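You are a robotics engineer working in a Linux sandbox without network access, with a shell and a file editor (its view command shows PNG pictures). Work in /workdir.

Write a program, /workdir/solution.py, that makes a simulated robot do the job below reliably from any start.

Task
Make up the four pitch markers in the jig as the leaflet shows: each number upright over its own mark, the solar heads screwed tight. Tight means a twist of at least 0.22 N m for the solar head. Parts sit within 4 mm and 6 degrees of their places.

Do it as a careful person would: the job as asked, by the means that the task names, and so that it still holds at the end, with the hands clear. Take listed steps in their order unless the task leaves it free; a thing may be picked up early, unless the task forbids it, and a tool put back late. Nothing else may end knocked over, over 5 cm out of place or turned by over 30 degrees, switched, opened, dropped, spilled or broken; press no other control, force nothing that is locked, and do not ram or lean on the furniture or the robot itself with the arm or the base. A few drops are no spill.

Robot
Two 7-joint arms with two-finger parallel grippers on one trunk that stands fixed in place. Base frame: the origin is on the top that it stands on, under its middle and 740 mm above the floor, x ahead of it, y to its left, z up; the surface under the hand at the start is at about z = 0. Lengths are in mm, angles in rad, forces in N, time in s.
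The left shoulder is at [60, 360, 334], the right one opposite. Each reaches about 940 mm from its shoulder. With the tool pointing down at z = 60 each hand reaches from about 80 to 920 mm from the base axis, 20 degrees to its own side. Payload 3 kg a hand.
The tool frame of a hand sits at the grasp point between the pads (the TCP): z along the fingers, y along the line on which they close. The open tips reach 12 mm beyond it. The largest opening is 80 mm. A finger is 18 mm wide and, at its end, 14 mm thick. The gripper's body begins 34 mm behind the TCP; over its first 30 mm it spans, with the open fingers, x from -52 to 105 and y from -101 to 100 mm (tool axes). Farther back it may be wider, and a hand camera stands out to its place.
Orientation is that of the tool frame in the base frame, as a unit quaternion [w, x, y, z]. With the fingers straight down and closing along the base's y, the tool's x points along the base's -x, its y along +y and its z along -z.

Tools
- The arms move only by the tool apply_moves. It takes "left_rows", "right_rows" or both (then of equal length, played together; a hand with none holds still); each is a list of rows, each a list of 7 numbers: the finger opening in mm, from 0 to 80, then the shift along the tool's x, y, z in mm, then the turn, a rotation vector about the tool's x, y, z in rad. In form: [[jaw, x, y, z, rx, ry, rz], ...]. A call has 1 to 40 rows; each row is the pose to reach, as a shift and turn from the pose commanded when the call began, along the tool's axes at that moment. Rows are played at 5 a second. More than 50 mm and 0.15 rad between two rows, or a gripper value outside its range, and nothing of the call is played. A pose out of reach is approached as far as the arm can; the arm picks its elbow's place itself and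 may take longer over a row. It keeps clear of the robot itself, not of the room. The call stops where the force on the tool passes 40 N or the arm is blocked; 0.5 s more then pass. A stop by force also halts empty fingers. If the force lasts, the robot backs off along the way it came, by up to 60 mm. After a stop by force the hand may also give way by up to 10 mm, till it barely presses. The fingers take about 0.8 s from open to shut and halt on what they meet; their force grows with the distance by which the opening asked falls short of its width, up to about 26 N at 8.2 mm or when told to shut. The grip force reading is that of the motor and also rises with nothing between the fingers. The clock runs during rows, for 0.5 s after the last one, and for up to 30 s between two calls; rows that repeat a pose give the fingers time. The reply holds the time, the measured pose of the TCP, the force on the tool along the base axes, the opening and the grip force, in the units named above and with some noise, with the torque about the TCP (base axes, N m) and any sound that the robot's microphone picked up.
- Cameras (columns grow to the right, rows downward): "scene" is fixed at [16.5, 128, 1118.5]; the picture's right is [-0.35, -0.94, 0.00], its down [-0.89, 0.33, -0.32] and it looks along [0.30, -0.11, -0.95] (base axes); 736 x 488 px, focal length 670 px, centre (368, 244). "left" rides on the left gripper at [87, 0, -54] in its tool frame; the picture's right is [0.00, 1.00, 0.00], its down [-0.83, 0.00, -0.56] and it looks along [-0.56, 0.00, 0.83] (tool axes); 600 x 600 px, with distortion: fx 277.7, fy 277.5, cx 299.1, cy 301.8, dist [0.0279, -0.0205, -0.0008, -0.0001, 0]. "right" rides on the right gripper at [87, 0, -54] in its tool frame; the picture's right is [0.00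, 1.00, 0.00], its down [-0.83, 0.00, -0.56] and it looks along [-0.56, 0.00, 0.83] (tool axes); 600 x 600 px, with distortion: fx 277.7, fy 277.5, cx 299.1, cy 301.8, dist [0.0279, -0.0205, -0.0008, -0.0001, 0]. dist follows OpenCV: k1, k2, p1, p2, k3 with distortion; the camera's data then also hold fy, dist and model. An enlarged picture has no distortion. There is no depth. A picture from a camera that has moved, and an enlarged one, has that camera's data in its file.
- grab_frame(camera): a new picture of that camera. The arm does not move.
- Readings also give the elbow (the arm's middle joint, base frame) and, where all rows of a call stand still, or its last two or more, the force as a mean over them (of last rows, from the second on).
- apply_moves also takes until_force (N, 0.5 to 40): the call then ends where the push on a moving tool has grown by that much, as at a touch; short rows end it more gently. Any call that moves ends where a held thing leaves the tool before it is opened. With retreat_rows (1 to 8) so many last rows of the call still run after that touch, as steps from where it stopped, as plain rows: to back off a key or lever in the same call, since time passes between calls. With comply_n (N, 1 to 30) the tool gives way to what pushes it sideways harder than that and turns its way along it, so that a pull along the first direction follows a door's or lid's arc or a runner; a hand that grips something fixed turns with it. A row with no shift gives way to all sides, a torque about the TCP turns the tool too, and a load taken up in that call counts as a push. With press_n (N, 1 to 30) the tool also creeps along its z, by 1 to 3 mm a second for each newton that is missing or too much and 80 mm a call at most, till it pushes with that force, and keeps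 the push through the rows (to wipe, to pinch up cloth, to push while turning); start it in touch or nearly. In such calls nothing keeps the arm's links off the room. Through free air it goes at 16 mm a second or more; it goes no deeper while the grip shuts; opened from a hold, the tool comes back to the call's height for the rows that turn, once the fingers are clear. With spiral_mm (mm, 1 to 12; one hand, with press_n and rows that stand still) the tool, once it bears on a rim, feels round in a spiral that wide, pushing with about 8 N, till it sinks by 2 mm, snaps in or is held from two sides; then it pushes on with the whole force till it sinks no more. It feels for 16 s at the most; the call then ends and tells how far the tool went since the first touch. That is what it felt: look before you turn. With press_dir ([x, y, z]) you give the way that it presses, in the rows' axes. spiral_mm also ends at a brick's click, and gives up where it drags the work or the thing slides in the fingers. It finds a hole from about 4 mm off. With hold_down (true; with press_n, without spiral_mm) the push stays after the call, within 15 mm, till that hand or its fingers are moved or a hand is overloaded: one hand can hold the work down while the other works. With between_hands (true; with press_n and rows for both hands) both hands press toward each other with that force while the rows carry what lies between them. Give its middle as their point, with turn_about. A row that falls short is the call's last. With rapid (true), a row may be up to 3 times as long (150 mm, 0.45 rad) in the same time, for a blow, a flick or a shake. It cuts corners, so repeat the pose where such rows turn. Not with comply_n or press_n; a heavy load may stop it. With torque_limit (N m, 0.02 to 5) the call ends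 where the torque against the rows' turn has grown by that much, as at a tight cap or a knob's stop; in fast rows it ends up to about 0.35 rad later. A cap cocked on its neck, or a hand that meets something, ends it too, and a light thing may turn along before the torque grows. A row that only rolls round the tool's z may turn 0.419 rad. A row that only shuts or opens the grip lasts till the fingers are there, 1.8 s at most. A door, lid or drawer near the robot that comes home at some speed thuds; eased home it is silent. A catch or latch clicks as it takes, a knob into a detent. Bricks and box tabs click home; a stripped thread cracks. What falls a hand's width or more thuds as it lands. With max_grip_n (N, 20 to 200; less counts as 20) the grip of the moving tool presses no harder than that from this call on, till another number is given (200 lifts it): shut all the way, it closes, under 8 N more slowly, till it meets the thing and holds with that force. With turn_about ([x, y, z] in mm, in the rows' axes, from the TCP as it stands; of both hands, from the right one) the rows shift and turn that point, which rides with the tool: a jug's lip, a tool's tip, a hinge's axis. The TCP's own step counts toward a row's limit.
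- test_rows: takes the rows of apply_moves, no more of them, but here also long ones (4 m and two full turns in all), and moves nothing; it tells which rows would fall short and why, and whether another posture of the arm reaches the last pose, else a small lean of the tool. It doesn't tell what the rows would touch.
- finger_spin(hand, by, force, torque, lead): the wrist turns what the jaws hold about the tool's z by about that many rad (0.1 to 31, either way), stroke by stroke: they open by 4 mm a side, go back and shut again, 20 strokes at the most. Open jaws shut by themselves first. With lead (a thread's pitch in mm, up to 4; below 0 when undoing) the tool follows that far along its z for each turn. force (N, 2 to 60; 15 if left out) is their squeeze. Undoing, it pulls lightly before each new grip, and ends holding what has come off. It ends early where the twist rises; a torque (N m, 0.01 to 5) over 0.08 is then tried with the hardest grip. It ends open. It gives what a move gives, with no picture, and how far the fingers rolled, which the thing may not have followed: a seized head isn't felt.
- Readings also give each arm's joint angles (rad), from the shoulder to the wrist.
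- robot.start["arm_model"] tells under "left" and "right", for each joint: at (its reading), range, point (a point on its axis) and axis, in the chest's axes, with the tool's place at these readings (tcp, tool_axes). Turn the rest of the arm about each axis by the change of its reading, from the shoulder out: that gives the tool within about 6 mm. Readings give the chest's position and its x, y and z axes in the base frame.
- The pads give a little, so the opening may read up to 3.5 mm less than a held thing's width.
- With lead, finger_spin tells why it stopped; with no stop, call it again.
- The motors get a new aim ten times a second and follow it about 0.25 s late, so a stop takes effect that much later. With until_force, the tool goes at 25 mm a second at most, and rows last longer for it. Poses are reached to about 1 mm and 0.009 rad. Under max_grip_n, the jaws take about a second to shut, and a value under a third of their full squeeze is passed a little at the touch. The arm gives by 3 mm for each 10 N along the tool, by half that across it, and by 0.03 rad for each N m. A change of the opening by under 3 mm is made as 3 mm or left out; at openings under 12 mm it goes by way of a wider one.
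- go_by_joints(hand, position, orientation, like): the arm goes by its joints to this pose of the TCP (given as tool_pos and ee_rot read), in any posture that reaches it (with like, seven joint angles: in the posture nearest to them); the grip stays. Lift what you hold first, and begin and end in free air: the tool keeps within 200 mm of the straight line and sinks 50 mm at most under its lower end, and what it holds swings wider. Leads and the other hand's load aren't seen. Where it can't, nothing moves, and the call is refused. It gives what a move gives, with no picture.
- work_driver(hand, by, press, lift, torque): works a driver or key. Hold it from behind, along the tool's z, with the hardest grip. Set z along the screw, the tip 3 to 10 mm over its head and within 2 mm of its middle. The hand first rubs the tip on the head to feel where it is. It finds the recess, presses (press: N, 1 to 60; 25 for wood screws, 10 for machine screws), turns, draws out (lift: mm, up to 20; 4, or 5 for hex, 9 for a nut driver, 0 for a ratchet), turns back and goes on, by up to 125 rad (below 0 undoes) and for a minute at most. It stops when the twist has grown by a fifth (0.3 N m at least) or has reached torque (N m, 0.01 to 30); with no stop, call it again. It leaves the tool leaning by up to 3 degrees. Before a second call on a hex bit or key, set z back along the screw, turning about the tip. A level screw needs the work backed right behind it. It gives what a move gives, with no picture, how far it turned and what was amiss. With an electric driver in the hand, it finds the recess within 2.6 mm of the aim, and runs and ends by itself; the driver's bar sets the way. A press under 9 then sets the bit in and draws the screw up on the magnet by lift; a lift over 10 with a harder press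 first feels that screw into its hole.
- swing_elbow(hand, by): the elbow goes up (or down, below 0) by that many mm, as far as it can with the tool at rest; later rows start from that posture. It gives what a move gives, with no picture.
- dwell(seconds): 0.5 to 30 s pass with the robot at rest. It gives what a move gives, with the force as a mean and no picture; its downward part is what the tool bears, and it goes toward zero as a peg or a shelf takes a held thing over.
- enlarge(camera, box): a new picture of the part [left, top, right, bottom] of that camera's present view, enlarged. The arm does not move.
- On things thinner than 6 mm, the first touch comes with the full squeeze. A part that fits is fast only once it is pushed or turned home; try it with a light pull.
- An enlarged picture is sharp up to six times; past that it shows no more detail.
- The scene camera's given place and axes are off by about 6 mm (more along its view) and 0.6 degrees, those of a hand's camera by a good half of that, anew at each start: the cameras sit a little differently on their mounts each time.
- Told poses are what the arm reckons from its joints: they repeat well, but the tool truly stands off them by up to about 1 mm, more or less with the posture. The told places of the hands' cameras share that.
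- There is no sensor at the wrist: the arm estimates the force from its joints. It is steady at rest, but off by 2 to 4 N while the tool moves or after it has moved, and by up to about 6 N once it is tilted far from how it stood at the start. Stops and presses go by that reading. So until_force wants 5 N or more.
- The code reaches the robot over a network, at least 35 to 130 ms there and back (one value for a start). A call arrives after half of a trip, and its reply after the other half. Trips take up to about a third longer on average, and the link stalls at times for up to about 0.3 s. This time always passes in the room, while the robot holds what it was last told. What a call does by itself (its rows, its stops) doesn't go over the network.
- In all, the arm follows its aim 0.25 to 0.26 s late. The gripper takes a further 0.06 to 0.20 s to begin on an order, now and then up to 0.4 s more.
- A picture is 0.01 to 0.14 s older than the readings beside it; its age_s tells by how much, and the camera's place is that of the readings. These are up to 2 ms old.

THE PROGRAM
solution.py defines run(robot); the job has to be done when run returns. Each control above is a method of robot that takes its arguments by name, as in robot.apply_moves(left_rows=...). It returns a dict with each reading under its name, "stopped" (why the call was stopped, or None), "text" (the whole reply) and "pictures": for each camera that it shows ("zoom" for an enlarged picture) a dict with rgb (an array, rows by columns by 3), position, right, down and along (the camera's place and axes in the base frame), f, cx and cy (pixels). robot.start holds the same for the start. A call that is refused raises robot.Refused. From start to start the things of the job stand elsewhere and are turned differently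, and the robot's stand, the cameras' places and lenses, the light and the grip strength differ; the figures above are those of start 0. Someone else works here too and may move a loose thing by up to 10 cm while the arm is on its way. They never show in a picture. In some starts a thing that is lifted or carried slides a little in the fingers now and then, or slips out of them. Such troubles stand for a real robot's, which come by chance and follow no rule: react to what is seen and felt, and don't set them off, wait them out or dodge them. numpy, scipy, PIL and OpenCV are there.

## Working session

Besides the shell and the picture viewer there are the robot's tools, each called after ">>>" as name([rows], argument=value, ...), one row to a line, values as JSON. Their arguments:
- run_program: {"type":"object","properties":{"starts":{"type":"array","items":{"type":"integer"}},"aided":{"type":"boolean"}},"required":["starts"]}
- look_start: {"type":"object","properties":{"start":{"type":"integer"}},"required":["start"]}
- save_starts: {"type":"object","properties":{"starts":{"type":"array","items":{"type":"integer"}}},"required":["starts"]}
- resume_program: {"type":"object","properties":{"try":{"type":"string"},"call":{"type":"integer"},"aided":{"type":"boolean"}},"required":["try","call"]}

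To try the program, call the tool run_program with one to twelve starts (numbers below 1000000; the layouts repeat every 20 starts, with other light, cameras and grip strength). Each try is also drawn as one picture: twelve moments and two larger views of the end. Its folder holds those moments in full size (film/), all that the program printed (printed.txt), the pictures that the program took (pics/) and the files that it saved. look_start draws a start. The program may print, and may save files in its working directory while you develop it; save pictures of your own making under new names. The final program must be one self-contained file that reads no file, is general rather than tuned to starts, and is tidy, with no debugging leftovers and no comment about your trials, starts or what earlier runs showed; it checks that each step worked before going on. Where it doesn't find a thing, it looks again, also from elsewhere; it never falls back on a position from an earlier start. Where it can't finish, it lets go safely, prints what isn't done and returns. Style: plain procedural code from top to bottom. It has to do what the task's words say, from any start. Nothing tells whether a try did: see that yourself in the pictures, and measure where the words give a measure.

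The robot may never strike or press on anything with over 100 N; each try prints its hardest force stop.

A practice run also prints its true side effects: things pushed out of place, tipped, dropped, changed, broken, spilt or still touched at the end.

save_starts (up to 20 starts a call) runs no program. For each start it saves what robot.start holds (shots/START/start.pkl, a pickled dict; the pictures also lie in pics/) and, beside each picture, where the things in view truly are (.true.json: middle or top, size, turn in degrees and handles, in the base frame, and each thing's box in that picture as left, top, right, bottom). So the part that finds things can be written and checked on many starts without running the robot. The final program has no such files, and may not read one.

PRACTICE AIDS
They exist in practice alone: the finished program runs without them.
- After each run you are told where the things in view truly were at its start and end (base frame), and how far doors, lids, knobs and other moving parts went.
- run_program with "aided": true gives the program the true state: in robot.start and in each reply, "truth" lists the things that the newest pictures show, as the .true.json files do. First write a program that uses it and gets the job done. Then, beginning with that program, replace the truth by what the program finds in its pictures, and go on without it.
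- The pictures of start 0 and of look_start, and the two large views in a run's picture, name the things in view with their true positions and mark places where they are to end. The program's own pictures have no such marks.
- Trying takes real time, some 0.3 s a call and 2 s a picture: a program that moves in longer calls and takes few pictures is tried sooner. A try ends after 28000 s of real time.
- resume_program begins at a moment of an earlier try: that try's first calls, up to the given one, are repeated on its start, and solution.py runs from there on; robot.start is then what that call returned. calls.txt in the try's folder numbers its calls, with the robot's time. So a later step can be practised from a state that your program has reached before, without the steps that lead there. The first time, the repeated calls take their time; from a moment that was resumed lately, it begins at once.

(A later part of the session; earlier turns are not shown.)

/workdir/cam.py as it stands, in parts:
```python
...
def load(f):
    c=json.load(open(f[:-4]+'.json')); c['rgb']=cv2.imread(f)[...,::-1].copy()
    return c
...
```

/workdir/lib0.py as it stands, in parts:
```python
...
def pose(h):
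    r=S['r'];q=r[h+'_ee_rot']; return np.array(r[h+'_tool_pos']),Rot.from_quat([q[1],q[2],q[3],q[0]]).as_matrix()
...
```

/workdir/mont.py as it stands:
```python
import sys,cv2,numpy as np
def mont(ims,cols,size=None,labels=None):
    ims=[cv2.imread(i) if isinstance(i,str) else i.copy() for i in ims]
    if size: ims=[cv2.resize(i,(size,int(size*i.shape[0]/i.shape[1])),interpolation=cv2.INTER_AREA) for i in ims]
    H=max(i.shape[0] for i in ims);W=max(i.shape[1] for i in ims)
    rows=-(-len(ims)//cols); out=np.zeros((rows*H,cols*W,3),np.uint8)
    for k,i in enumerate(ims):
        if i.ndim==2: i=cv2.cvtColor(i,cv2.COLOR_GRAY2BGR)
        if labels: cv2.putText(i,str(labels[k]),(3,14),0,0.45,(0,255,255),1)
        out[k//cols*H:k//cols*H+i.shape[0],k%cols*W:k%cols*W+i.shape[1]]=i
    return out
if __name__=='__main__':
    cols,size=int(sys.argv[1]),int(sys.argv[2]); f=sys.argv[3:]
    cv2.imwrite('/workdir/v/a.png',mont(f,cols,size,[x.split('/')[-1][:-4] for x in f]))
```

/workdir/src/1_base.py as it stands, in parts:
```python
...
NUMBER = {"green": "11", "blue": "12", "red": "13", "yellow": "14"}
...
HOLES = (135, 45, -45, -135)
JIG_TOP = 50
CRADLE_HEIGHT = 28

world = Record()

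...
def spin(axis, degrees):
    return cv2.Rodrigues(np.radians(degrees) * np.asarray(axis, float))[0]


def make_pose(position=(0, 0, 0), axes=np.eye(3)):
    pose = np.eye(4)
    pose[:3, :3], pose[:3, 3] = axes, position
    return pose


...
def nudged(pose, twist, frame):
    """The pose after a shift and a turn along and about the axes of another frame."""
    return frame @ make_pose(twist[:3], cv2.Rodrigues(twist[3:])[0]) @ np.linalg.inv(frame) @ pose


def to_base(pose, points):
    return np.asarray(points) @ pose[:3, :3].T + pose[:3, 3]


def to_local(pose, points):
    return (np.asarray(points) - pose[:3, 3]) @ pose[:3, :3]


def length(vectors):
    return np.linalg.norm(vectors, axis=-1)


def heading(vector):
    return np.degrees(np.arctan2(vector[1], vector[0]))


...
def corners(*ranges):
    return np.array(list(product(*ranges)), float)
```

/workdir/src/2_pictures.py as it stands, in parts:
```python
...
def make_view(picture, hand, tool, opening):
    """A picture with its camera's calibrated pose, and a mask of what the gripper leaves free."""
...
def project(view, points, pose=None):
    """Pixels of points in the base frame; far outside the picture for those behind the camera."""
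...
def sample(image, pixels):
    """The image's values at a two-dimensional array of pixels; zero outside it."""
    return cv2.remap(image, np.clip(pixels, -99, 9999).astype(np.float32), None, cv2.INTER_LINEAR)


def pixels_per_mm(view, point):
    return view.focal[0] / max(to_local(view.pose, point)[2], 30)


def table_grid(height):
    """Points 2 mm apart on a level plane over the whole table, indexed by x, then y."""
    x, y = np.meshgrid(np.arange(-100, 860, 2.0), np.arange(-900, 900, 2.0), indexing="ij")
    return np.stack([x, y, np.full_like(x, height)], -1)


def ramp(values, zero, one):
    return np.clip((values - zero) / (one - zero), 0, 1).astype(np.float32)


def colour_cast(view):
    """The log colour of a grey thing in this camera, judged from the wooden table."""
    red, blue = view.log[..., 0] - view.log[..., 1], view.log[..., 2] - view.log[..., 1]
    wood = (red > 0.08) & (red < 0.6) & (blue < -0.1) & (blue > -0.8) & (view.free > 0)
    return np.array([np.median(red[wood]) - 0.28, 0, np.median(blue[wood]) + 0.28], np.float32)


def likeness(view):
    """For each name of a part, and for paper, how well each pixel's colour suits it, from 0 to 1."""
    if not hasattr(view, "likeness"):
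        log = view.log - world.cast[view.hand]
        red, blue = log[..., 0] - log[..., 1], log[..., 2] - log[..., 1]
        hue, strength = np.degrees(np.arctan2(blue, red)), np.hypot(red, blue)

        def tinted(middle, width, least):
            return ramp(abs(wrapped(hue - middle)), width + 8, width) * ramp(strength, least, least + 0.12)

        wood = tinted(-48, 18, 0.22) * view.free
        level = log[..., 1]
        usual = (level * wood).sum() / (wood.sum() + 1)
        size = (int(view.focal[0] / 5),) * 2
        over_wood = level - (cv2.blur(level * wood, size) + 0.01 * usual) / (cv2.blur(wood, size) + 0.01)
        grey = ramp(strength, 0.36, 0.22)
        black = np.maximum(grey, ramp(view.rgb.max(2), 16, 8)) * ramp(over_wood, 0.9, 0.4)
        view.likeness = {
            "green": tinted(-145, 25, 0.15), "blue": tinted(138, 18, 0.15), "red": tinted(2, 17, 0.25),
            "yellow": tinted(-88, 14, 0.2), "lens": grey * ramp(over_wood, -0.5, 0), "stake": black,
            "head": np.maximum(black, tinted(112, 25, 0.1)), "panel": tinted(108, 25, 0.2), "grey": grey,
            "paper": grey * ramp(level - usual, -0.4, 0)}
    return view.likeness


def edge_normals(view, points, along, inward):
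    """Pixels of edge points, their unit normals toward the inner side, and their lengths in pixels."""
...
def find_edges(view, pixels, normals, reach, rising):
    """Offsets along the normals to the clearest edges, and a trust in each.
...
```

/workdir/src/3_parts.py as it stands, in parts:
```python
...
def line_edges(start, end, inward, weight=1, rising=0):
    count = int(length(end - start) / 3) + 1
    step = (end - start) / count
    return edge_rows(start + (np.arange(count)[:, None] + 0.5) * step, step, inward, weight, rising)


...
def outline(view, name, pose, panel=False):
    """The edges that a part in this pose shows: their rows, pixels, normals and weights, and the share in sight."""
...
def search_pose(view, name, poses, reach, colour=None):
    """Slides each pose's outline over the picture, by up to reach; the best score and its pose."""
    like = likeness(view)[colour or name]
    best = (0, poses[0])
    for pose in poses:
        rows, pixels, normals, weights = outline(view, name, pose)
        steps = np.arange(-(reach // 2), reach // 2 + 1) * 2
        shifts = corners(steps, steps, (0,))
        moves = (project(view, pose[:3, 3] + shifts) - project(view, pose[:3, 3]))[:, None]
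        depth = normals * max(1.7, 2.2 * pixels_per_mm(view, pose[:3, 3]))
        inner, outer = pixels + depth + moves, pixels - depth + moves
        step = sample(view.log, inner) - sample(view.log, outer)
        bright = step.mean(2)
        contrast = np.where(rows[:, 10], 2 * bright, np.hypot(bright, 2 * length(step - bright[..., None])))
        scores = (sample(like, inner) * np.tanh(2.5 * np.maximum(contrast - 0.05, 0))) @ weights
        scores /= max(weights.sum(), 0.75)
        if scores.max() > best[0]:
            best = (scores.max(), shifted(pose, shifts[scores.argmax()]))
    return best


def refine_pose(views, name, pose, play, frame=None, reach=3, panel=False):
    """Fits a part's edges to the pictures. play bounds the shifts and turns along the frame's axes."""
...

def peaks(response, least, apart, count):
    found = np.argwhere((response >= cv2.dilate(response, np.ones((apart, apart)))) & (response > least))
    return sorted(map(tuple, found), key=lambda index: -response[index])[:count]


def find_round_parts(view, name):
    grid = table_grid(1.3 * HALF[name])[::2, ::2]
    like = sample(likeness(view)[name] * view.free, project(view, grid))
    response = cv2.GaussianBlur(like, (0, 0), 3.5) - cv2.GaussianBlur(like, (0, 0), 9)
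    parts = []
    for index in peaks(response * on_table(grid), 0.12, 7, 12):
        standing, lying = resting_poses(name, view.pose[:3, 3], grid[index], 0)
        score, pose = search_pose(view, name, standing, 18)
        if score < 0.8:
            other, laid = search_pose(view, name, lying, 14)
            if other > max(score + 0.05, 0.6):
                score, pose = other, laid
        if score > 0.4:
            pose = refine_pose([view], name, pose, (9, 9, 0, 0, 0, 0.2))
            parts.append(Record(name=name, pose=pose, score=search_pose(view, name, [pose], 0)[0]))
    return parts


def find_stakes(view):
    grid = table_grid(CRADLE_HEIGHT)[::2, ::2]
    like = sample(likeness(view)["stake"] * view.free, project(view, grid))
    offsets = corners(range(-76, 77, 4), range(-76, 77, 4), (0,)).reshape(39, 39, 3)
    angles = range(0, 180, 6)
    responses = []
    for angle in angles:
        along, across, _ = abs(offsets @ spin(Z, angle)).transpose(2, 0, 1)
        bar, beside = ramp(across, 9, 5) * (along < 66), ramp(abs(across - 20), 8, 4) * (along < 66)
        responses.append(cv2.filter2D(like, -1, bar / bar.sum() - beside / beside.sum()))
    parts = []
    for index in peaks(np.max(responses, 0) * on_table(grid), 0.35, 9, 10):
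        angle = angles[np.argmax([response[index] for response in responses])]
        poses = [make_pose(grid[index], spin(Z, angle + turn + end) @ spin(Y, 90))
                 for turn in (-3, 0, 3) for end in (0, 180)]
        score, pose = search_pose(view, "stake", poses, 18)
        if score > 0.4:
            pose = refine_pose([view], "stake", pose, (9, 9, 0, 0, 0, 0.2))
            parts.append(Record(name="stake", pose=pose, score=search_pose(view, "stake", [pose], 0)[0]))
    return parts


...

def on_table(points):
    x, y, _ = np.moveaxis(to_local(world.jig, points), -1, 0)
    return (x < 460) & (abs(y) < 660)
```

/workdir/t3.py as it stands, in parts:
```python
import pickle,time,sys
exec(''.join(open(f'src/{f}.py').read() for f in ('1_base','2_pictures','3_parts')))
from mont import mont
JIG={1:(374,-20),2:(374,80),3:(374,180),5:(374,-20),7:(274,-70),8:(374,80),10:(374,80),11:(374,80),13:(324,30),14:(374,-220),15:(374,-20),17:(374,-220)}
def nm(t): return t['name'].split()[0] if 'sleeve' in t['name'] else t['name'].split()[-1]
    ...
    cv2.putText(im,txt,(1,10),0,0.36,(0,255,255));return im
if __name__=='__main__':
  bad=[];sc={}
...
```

View /workdir/v/a.png

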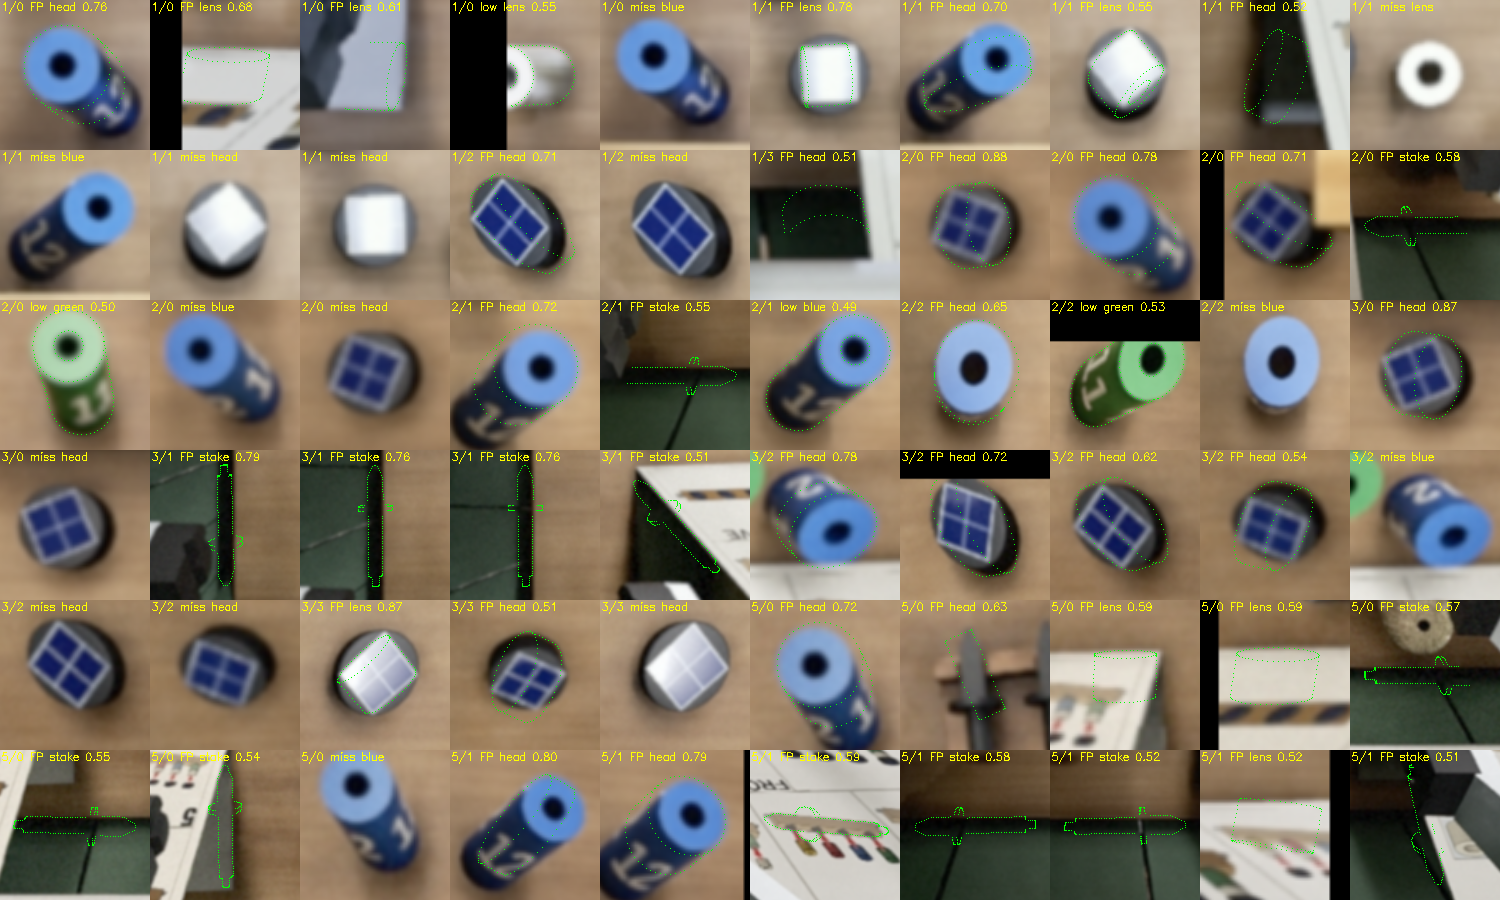

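```bash
cd /workdir; cat > t4.py <<'E'
from t3 import *
S={}
for n in JIG:
    D=pickle.load(open(f'runs/007_start{n}/survey.pkl','rb'));world.jig=make_pose((*JIG[n],50));world.mount={h:np.zeros(6) for h in HANDS};world.cast={}
    for k,(h,c,T) in enumerate(D):
        if (n,k)==(15,0): continue
        cam=make_pose(c['position'],np.transpose([c[x] for x in('right','down','along')]));tool=cam@np.linalg.inv(make_pose((87,0,-54),np.transpose([[0,1,0],[-.827,0,-.562],[-.562,0,.827]])))
        v=make_view(c,h,tool,80)
        if k<2: world.cast[h]=colour_cast(v)
        likeness(v)['any']=np.ones((600,600),np.float32)
        for t in T:
            N=nm(t)
            if N not in HALF: continue
            P=make_pose(t['centre'],spin(Z,t['yaw']+90)@spin(Y,90) if N=='stake' else np.eye(3))
            s,P=search_pose(v,N,[P],8,'any');P=refine_pose([v],N,P,(9,9,0,0,0,0))
            rows,px,nr,w=outline(v,N,P)
            if w.sum()<.9: continue
            for key,q in((N,px+nr*max(1.7,2.2*pixels_per_mm(v,P[:3,3]))),('out',px-nr*max(2.5,3*pixels_per_mm(v,P[:3,3])))):
                L=sample(v.log,q[None,(rows[:,9]==1)&(rows[:,10]==0)])[0]-world.cast[h];S.setdefault(key,[]).append(L)
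for k,L in S.items():
    L=np.vstack(L);r,b=L[:,0]-L[:,1],L[:,2]-L[:,1];pc=[3,15,50,85,97]
    print(k,'hue',np.percentile((np.degrees(np.arctan2(b,r))+190)%360-190,pc).round(),'str',np.percentile(np.hypot(r,b),pc).round(2),'r-b',np.percentile(r-b,pc).round(2),'r+b',np.percentile(r+b,pc).round(2))
E
python3 t4.py
```

```text
stake hue [-44. -34. -14.  25.  65.] str [0.05 0.08 0.15 0.32 0.47] r-b [-0.04  0.04  0.18  0.43  0.65] r+b [0.01 0.06 0.1  0.16 0.23]
out hue [-53. -47. -43. -36. -17.] str [0.23 0.32 0.39 0.48 0.62] r-b [0.29 0.45 0.55 0.68 0.87] r+b [-0.09 -0.03  0.02  0.07  0.18]
green hue [-141. -138. -122.  -83.  -67.] str [0.23 0.33 0.53 0.7  0.82] r-b [-0.08 -0.03  0.15  0.55  0.72] r+b [-1.15 -0.96 -0.64 -0.36 -0.17]
blue hue [-31.  18. 109. 126. 131.] str [0.14 0.19 0.39 0.59 0.72] r-b [-0.99 -0.8  -0.48  0.11  0.38] r+b [0.05 0.09 0.19 0.32 0.48]
lens hue [-57. -47. -13.  28.  61.] str [0.04 0.05 0.09 0.24 0.45] r-b [-0.02  0.02  0.09  0.34  0.63] r+b [-0.11 -0.01  0.05  0.08  0.13]
yellow hue [-82. -80. -76. -68. -63.] str [0.33 0.49 0.86 1.07 1.2 ] r-b [0.39 0.58 1.06 1.35 1.49] r+b [-0.86 -0.74 -0.56 -0.34 -0.23]
head hue [-44. -35. -15.  37.  77.] str [0.06 0.09 0.15 0.29 0.37] r-b [-0.09  0.02  0.17  0.39  0.53] r+b [0.01 0.05 0.1  0.15 0.19]
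red hue [-32. -19.  -6.  -0.   3.] str [0.44 0.56 0.98 1.26 1.42] r-b [0.46 0.67 1.1  1.35 1.52] r+b [0.19 0.42 0.79 1.19 1.37]
```

```bash
cd /workdir; python3 - <<'E'
import re
s=open('src/2_pictures.py').read()
s=s.replace("- 0.28, 0, np.median(blue[wood]) + 0.28]","- 0.34, 0, np.median(blue[wood]) + 0.28]")
a=s.index("        wood = tinted(");b=s.index("    return view.likeness")
s=s[:a]+'''        wood = tinted(-42, 14, 0.2) * view.free
        level = log[..., 1]
        usual = (level * wood).sum() / (wood.sum() + 1)
        size = (int(view.focal[0] / 5),) * 2
        over_wood = level - (cv2.blur(level * wood, size) + 0.01 * usual) / (cv2.blur(wood, size) + 0.01)
        grey = ramp(strength, 0.38, 0.24)
        dull = np.maximum(grey, ramp(view.rgb.max(2), 16, 8))
        view.likeness = {
            "green": tinted(-122, 32, 0.15), "blue": tinted(122, 20, 0.15), "red": tinted(0, 17, 0.3),
            "yellow": tinted(-78, 14, 0.2), "lens": grey * ramp(over_wood, -0.6, -0.1),
            "stake": dull * ramp(over_wood, 0.9, 0.4), "head": np.maximum(dull, tinted(105, 30, 0.1)),
            "panel": tinted(105, 25, 0.2), "wood": wood, "grey": grey, "paper": grey * ramp(level - usual, -0.4, 0)}
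'''+s[b:]
s=s.replace('''def colour_cast(view):''','''def match_turned(image, step, size, angles, pattern):
    """Best response, and its angle, of a plan view to a pattern turned by each of the angles.

    pattern(along, across) gives two masks: where the image should be high, and where low.
    """
    span = np.arange(-(size // step), size // step + 1) * step
    offsets = corners(span, span, (0,)).reshape(len(span), len(span), 3)
    responses = []
    for angle in angles:
        high, low = pattern(*(offsets @ spin(Z, angle)).transpose(2, 0, 1)[:2])
        responses.append(cv2.filter2D(image, -1, high / high.sum() - low / low.sum()))
    return np.max(responses, 0), np.array(angles)[np.argmax(responses, 0)]


def peaks(response, least, apart, count):
    found = np.argwhere((response >= cv2.dilate(response, np.ones((apart, apart)))) & (response > least))
    return sorted(map(tuple, found), key=lambda index: -response[index])[:count]


def colour_cast(view):''')
open('src/2_pictures.py','w').write(s)
s=open('src/3_parts.py').read()
a=s.index("        depth = normals * max");b=s.index("        if scores.max() > best[0]")
s=s[:a]+'''        scale, places = pixels_per_mm(view, pose[:3, 3]), pixels + moves
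        near, far = normals * max(1.5, 1.8 * scale), normals * max(3, 5 * scale)
        step = sample(view.log, places + near) - sample(view.log, places - near)
        bright = step.mean(2)
        contrast = np.where(rows[:, 10], 2 * bright, np.hypot(bright, 2 * length(step - bright[..., None])))
        inside = sample(like, places + far)
        outside = np.where((rows[:, 9] < 1) | (rows[:, 10] > 0), 1, sample(wood, places - far))
        merits = np.tanh(3 * np.maximum(contrast - 0.05, 0)) * (0.3 + 0.7 * inside) * (0.4 + 0.6 * outside)
        filled = inside @ weights / (weights.sum() + 1e-9)
        scores = merits @ weights / max(weights.sum(), 0.75) * ramp(filled, 0.1, 0.5)
'''+s[b:]
s=s.replace("    like = likeness(view)[colour or name]\n","    like, wood = likeness(view)[colour or name], likeness(view)[\"wood\"]\n")
a=s.index("def peaks(");b=s.index("def find_round_parts")
s=s[:a]+s[b:]
a=s.index("    offsets = corners(range(-76");b=s.index("        poses = [make_pose(grid[index]")
s=s[:a]+'''    response, angles = match_turned(like, 4, 76, range(0, 180, 6), lambda along, across: (
        ramp(abs(across), 9, 5) * (abs(along) < 66), ramp(abs(abs(across) - 20), 8, 4) * (abs(along) < 66)))
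    parts = []
    for index in peaks(response * on_table(view, grid), 0.35, 9, 10):
        angle = angles[index]
'''+s[b:]
s=s.replace("on_table(grid)","on_table(view, grid)")
a=s.index("def on_table")
s=s[:a]+'''def on_table(view, points):
    """Which points lie over the table and show neither against the leaflet nor at a foot of the robot."""
    x, y, _ = np.moveaxis(to_local(world.jig, points), -1, 0)
    clear = np.ones_like(view.free)
    sheet = to_base(world.leaflet, corners((0,), np.linspace(-210, 210, 9), np.linspace(0, 297, 9)) @ LEAN.T)
    cv2.fillConvexPoly(clear, cv2.convexHull(project(view, sheet).astype(np.int32)), 0)
    clear = (sample(clear, project(view, points)) > 0) | (to_local(world.leaflet, points)[..., 0] < -12)
    feet = length(np.stack([points[..., 0] - 40, abs(points[..., 1]) - 360], -1)) < 110
    return (x < 435) & (abs(y) < 630) & clear & ~feet & (length(points[..., :2]) < 75)


'''
open('src/3_parts.py','w').write(s)
s=open('src/1_base.py').read()
s=s.replace("CRADLE_HEIGHT = 28\n","CRADLE_HEIGHT = 28\nLEAN = Rotation.from_euler(\"y\", 27, degrees=True).as_matrix()  # of the leaflet\n")
open('src/1_base.py','w').write(s)
E
cat > src/4_room.py <<'E'
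# ---------------------------------------------------------------- seeing the jig and the leaflet

def find_jig(views):
    """The jig's rough pose, from its row of four dark holes in light wood; None if they don't show."""
    grid = table_grid(JIG_TOP)
    frame = np.pad(np.zeros((13, 13), np.uint8), 1, constant_values=1)
    holes = np.zeros(grid.shape[:2], np.float32)
    for view in views:
        red = sample(view.log[..., 0], project(view, grid))
        hole = ramp(cv2.erode(cv2.blur(red, (3, 3)), frame) - cv2.blur(red, (5, 5)), 0.1, 0.8)
        holes = np.maximum(holes, cv2.GaussianBlur(cv2.dilate(hole, np.ones((5, 5))), (0, 0), 2))
    best = (0.35, None)
    for angle in range(-30, 31):
        axes = spin(Z, angle)
        row = [np.roll(holes, np.round(axes[:2, 1] * y / 2).astype(int), (0, 1)) for y in HOLES]
        score = 0.8 * np.min(row, 0) + 0.2 * np.mean(row, 0)
        if score.max() > best[0]:
            best = (score.max(), make_pose(grid.reshape(-1, 3)[score.argmax()], axes))
    return best[1]


def jig_edges():
    rows = []
    for x, y, _ in (spin(Z, angle).T for angle in (0, 90, 180, 270)):
        rows += [line_edges(hole * Y + 7.5 * x - 6 * y, hole * Y + 7.5 * x + 6 * y, x, 1, 1) for hole in HOLES]
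        rows.append(line_edges((x - 0.9 * y) * (30, 180, 0), (x + 0.9 * y) * (30, 180, 0), -x, 0.3)[::5])
    return np.vstack(rows)


def calibrate(views):
    """Fits one hand camera's mounting error and the jig's pose together; gives both and the misfit in pixels."""
    rows = jig_edges()
    holes = rows[:, 10] > 0
    play = np.array([30, 30, 0.5, 1e-3, 1e-3, 0.2, 5, 5, 8, 0.01, 0.01, 0.01])
    guess = np.zeros(12)
    for reach in (8, 4, 2, 1.5):
        jig, seen = nudged(world.jig, guess[:6], world.jig), []
        for view in views:
            view.pose = nudged(view.told, guess[6:], view.told)
            pixels, normals, _ = edge_normals(view, to_base(jig, rows[:, :3]), rows[:, 3:6] @ jig[:3, :3].T,
                                              rows[:, 6:9] @ jig[:3, :3].T)
            if reach == 8:
                moves = corners(range(-24, 25), range(-24, 25))[:, None]
                places, depth, red = pixels[holes] + moves, 3 * normals[holes], view.log[..., 0]
                rise = np.tanh(sample(red, places + depth) - sample(red, places - depth))
                pixels = pixels + moves[rise.sum(1).argmax()]
            offsets, trust = find_edges(view, pixels, normals, reach, holes)
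            seen.append((view, pixels + offsets[:, None] * normals, normals, trust * (holes if reach > 2 else rows[:, 9])))

        def misses(values):
            points = to_base(nudged(world.jig, values[:6], world.jig), rows[:, :3])
            errors = [(((project(view, points, nudged(view.told, values[6:], view.told)) - found) * normals).sum(1)
                       * trust)[trust > 0.2] for view, found, normals, trust in seen]
            return np.concatenate(errors + [0.5 * values / play])

        fit = least_squares(misses, guess, x_scale=play, loss="soft_l1", f_scale=reach / 6, max_nfev=25)
        guess = fit.x
    for view in views:
        view.pose = nudged(view.told, guess[6:], view.told)
    return guess[6:], nudged(world.jig, guess[:6], world.jig), np.percentile(abs(fit.fun), 75)


def plan_view(views, colour, grid):
    """The mean likeness to a colour at each point of a grid, over the pictures that show it."""
    total, count = 0, 1e-3
    for view in views:
        pixels = project(view, grid)
        total = total + sample(likeness(view)[colour] * view.free, pixels)
        count = count + sample(view.free, pixels)
    return total / count


def find_leaflet(views):
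    """The pose of the middle of the leaflet's foot; None if it doesn't show."""
    grid = table_grid(0)[::2, ::2]
    response, angles = match_turned(plan_view(views, "paper", grid), 4, 250, range(-16, 17), lambda x, y: (
        ramp(abs(x - 10), 12, 8) * (abs(y) < 210), ramp(abs(x + 10), 12, 8) * (abs(y) < 210)))
    for index in peaks(response, 0.4, 9, 1):
        return make_pose(grid[index], spin(Z, angles[index]))
    return None


def read_marks(views):
    """The colours of the marks on the jig's front, hole by hole."""
    fronts = [view for view in views if to_local(world.jig, view.pose[:3, 3])[0] < -90]
    patches = to_base(world.jig, [corners((-30,), range(y - 24, y + 25, 3), range(-38, -11, 3)) for y in HOLES])
    share = {colour: plan_view(fronts, colour, patches).mean(1) for colour in NUMBER}
    return max(permutations(NUMBER), key=lambda order: sum(share[colour][k] for k, colour in enumerate(order)))


E
python3 - <<'E'
s=open('/workdir/t3.py').read()
s=s.replace("'3_parts')","'3_parts','4_room')")
a=s.index("    for k,(h,c,T) in enumerate(D):");b=s.index("        t0=time")
s=s[:a]+'''    V=[mk(c,h) for h,c,T in D];world.cast={v.hand:colour_cast(v) for v in V[:2]};world.leaflet=find_leaflet(V);j=find_jig(V[:2])
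    print(n,None if j is None else j[:2,3],world.leaflet[:2,3]-JIG[n],round(heading(world.leaflet[:3,0])),end='; ')
    for k,(h,c,T) in enumerate(D):
        v=V[k]
'''+s[b:]
s=s.replace("if __name__","""def mk(c,h,w=80):
    cam=make_pose(c['position'],np.transpose([c[x] for x in('right','down','along')]));tool=cam@np.linalg.inv(make_pose((87,0,-54),np.transpose([[0,1,0],[-.827,0,-.562],[-.562,0,.827]])))
    return make_view(c,h,tool,w)
if __name__""")
open('/workdir/t3.py','w').write(s)
E
python3 t3.py
```

```text
1 [376. -24.] [214. -24.] -1; 2 [372.  80.] [234.  92.] 0; 3 [376. 176.] [178. -56.] 2; 5 [368. -28.] [206.  20.] 1; 7 [558.   0.] [-314.  858.] 4; 8 [378.  84.] [202. -92.] 2; 10 [372.  76.] [186.  -4.] 2; 11 [372.  76.] [198.  40.] 4; 13 [322.  30.] [216.  90.] -4; 14 [ 376. -220.] [230.  60.] 3; 15 [374. -24.] [210. 100.] 1; 17 [ 380. -222.] [230.  52.] 3; 0.2947533130645752 404
('head', False) 1 [0.41 0.41 0.41 0.41 0.41]
('red', False) 1 [0.45 0.45 0.45 0.45 0.45]
```

View /workdir/v/a.png

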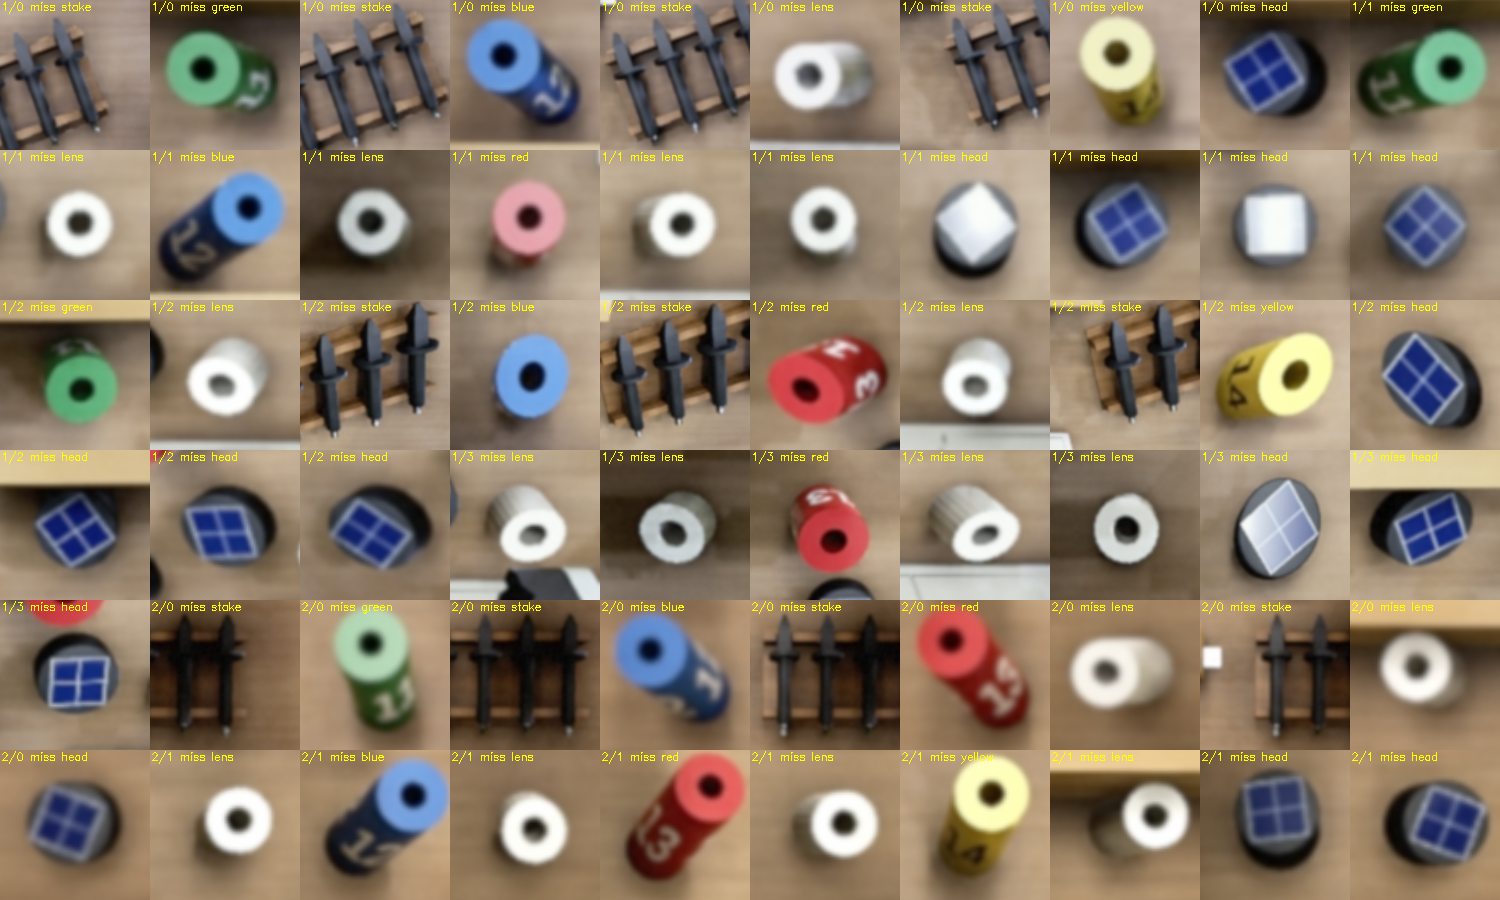

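```bash
cd /workdir; python3 - <<'E'
s=open('src/3_parts.py').read()
s=s.replace("(length(points[..., :2]) < 75)","(length(points[..., :2]) > 75)")
open('src/3_parts.py','w').write(s)
s=open('src/4_room.py').read()
s=s.replace('''        red = sample(view.log[..., 0], project(view, grid))
        hole = ramp(cv2.erode(cv2.blur(red, (3, 3)), frame) - cv2.blur(red, (5, 5)), 0.1, 0.8)
''','''        red, _, blue = cv2.split(sample(view.log - world.cast[view.hand], project(view, grid)))
        hole = ramp(cv2.erode(cv2.blur(red, (3, 3)), frame) - cv2.blur(red, (5, 5)), 0.1, 0.8)
        hole *= ramp(cv2.erode(cv2.blur(red - blue, (3, 3)), frame), 0.12, 0.25)
''')
s=s.replace('''    for index in peaks(response, 0.4, 9, 1):''','''    x, y, _ = np.moveaxis(to_local(world.jig, grid), -1, 0)
    for index in peaks(response * (x > 60) * (x < 400) * (abs(y) < 400), 0.4, 9, 1):''')
open('src/4_room.py','w').write(s)
E
python3 t3.py
```

```text
1 [376. -24.] [214. -24.] -1; 2 [372.  80.] [234.  92.] 0; 3 [376. 176.] [178. -56.] 2; 5 [368. -28.] [206.  20.] 1; 7 None [234.  34.] -1; 8 [378.  84.] [202. -92.] 2; 10 [372.  76.] [186.  -4.] 2; 11 [372.  76.] [198.  40.] 4; 13 [322.  30.] [216.  90.] -4; 14 [ 376. -220.] [230.  60.] 3; 15 [374. -24.] [210. 100.] 1; 17 [ 380. -222.] [230.  52.] 3; 1.4246180057525635 36
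('blue', True) 24 [0.63 0.66 0.8  0.94 0.99]
('green', True) 33 [0.42 0.77 0.85 0.96 0.98]
('head', False) 46 [0.4  0.4  0.46 0.77 0.93]
('head', True) 140 [0.57 0.75 0.94 0.99 0.99]
('lens', False) 5 [0.4  0.4  0.56 0.66 0.68]
('lens', True) 141 [0.49 0.72 0.89 0.99 1.  ]
('red', True) 33 [0.76 0.78 0.94 0.97 0.99]
('stake', False) 65 [0.4  0.41 0.43 0.51 0.59]
('stake', True) 86 [0.56 0.66 0.83 0.93 0.96]
('yellow', True) 31 [0.49 0.76 0.94 0.98 0.98]
```

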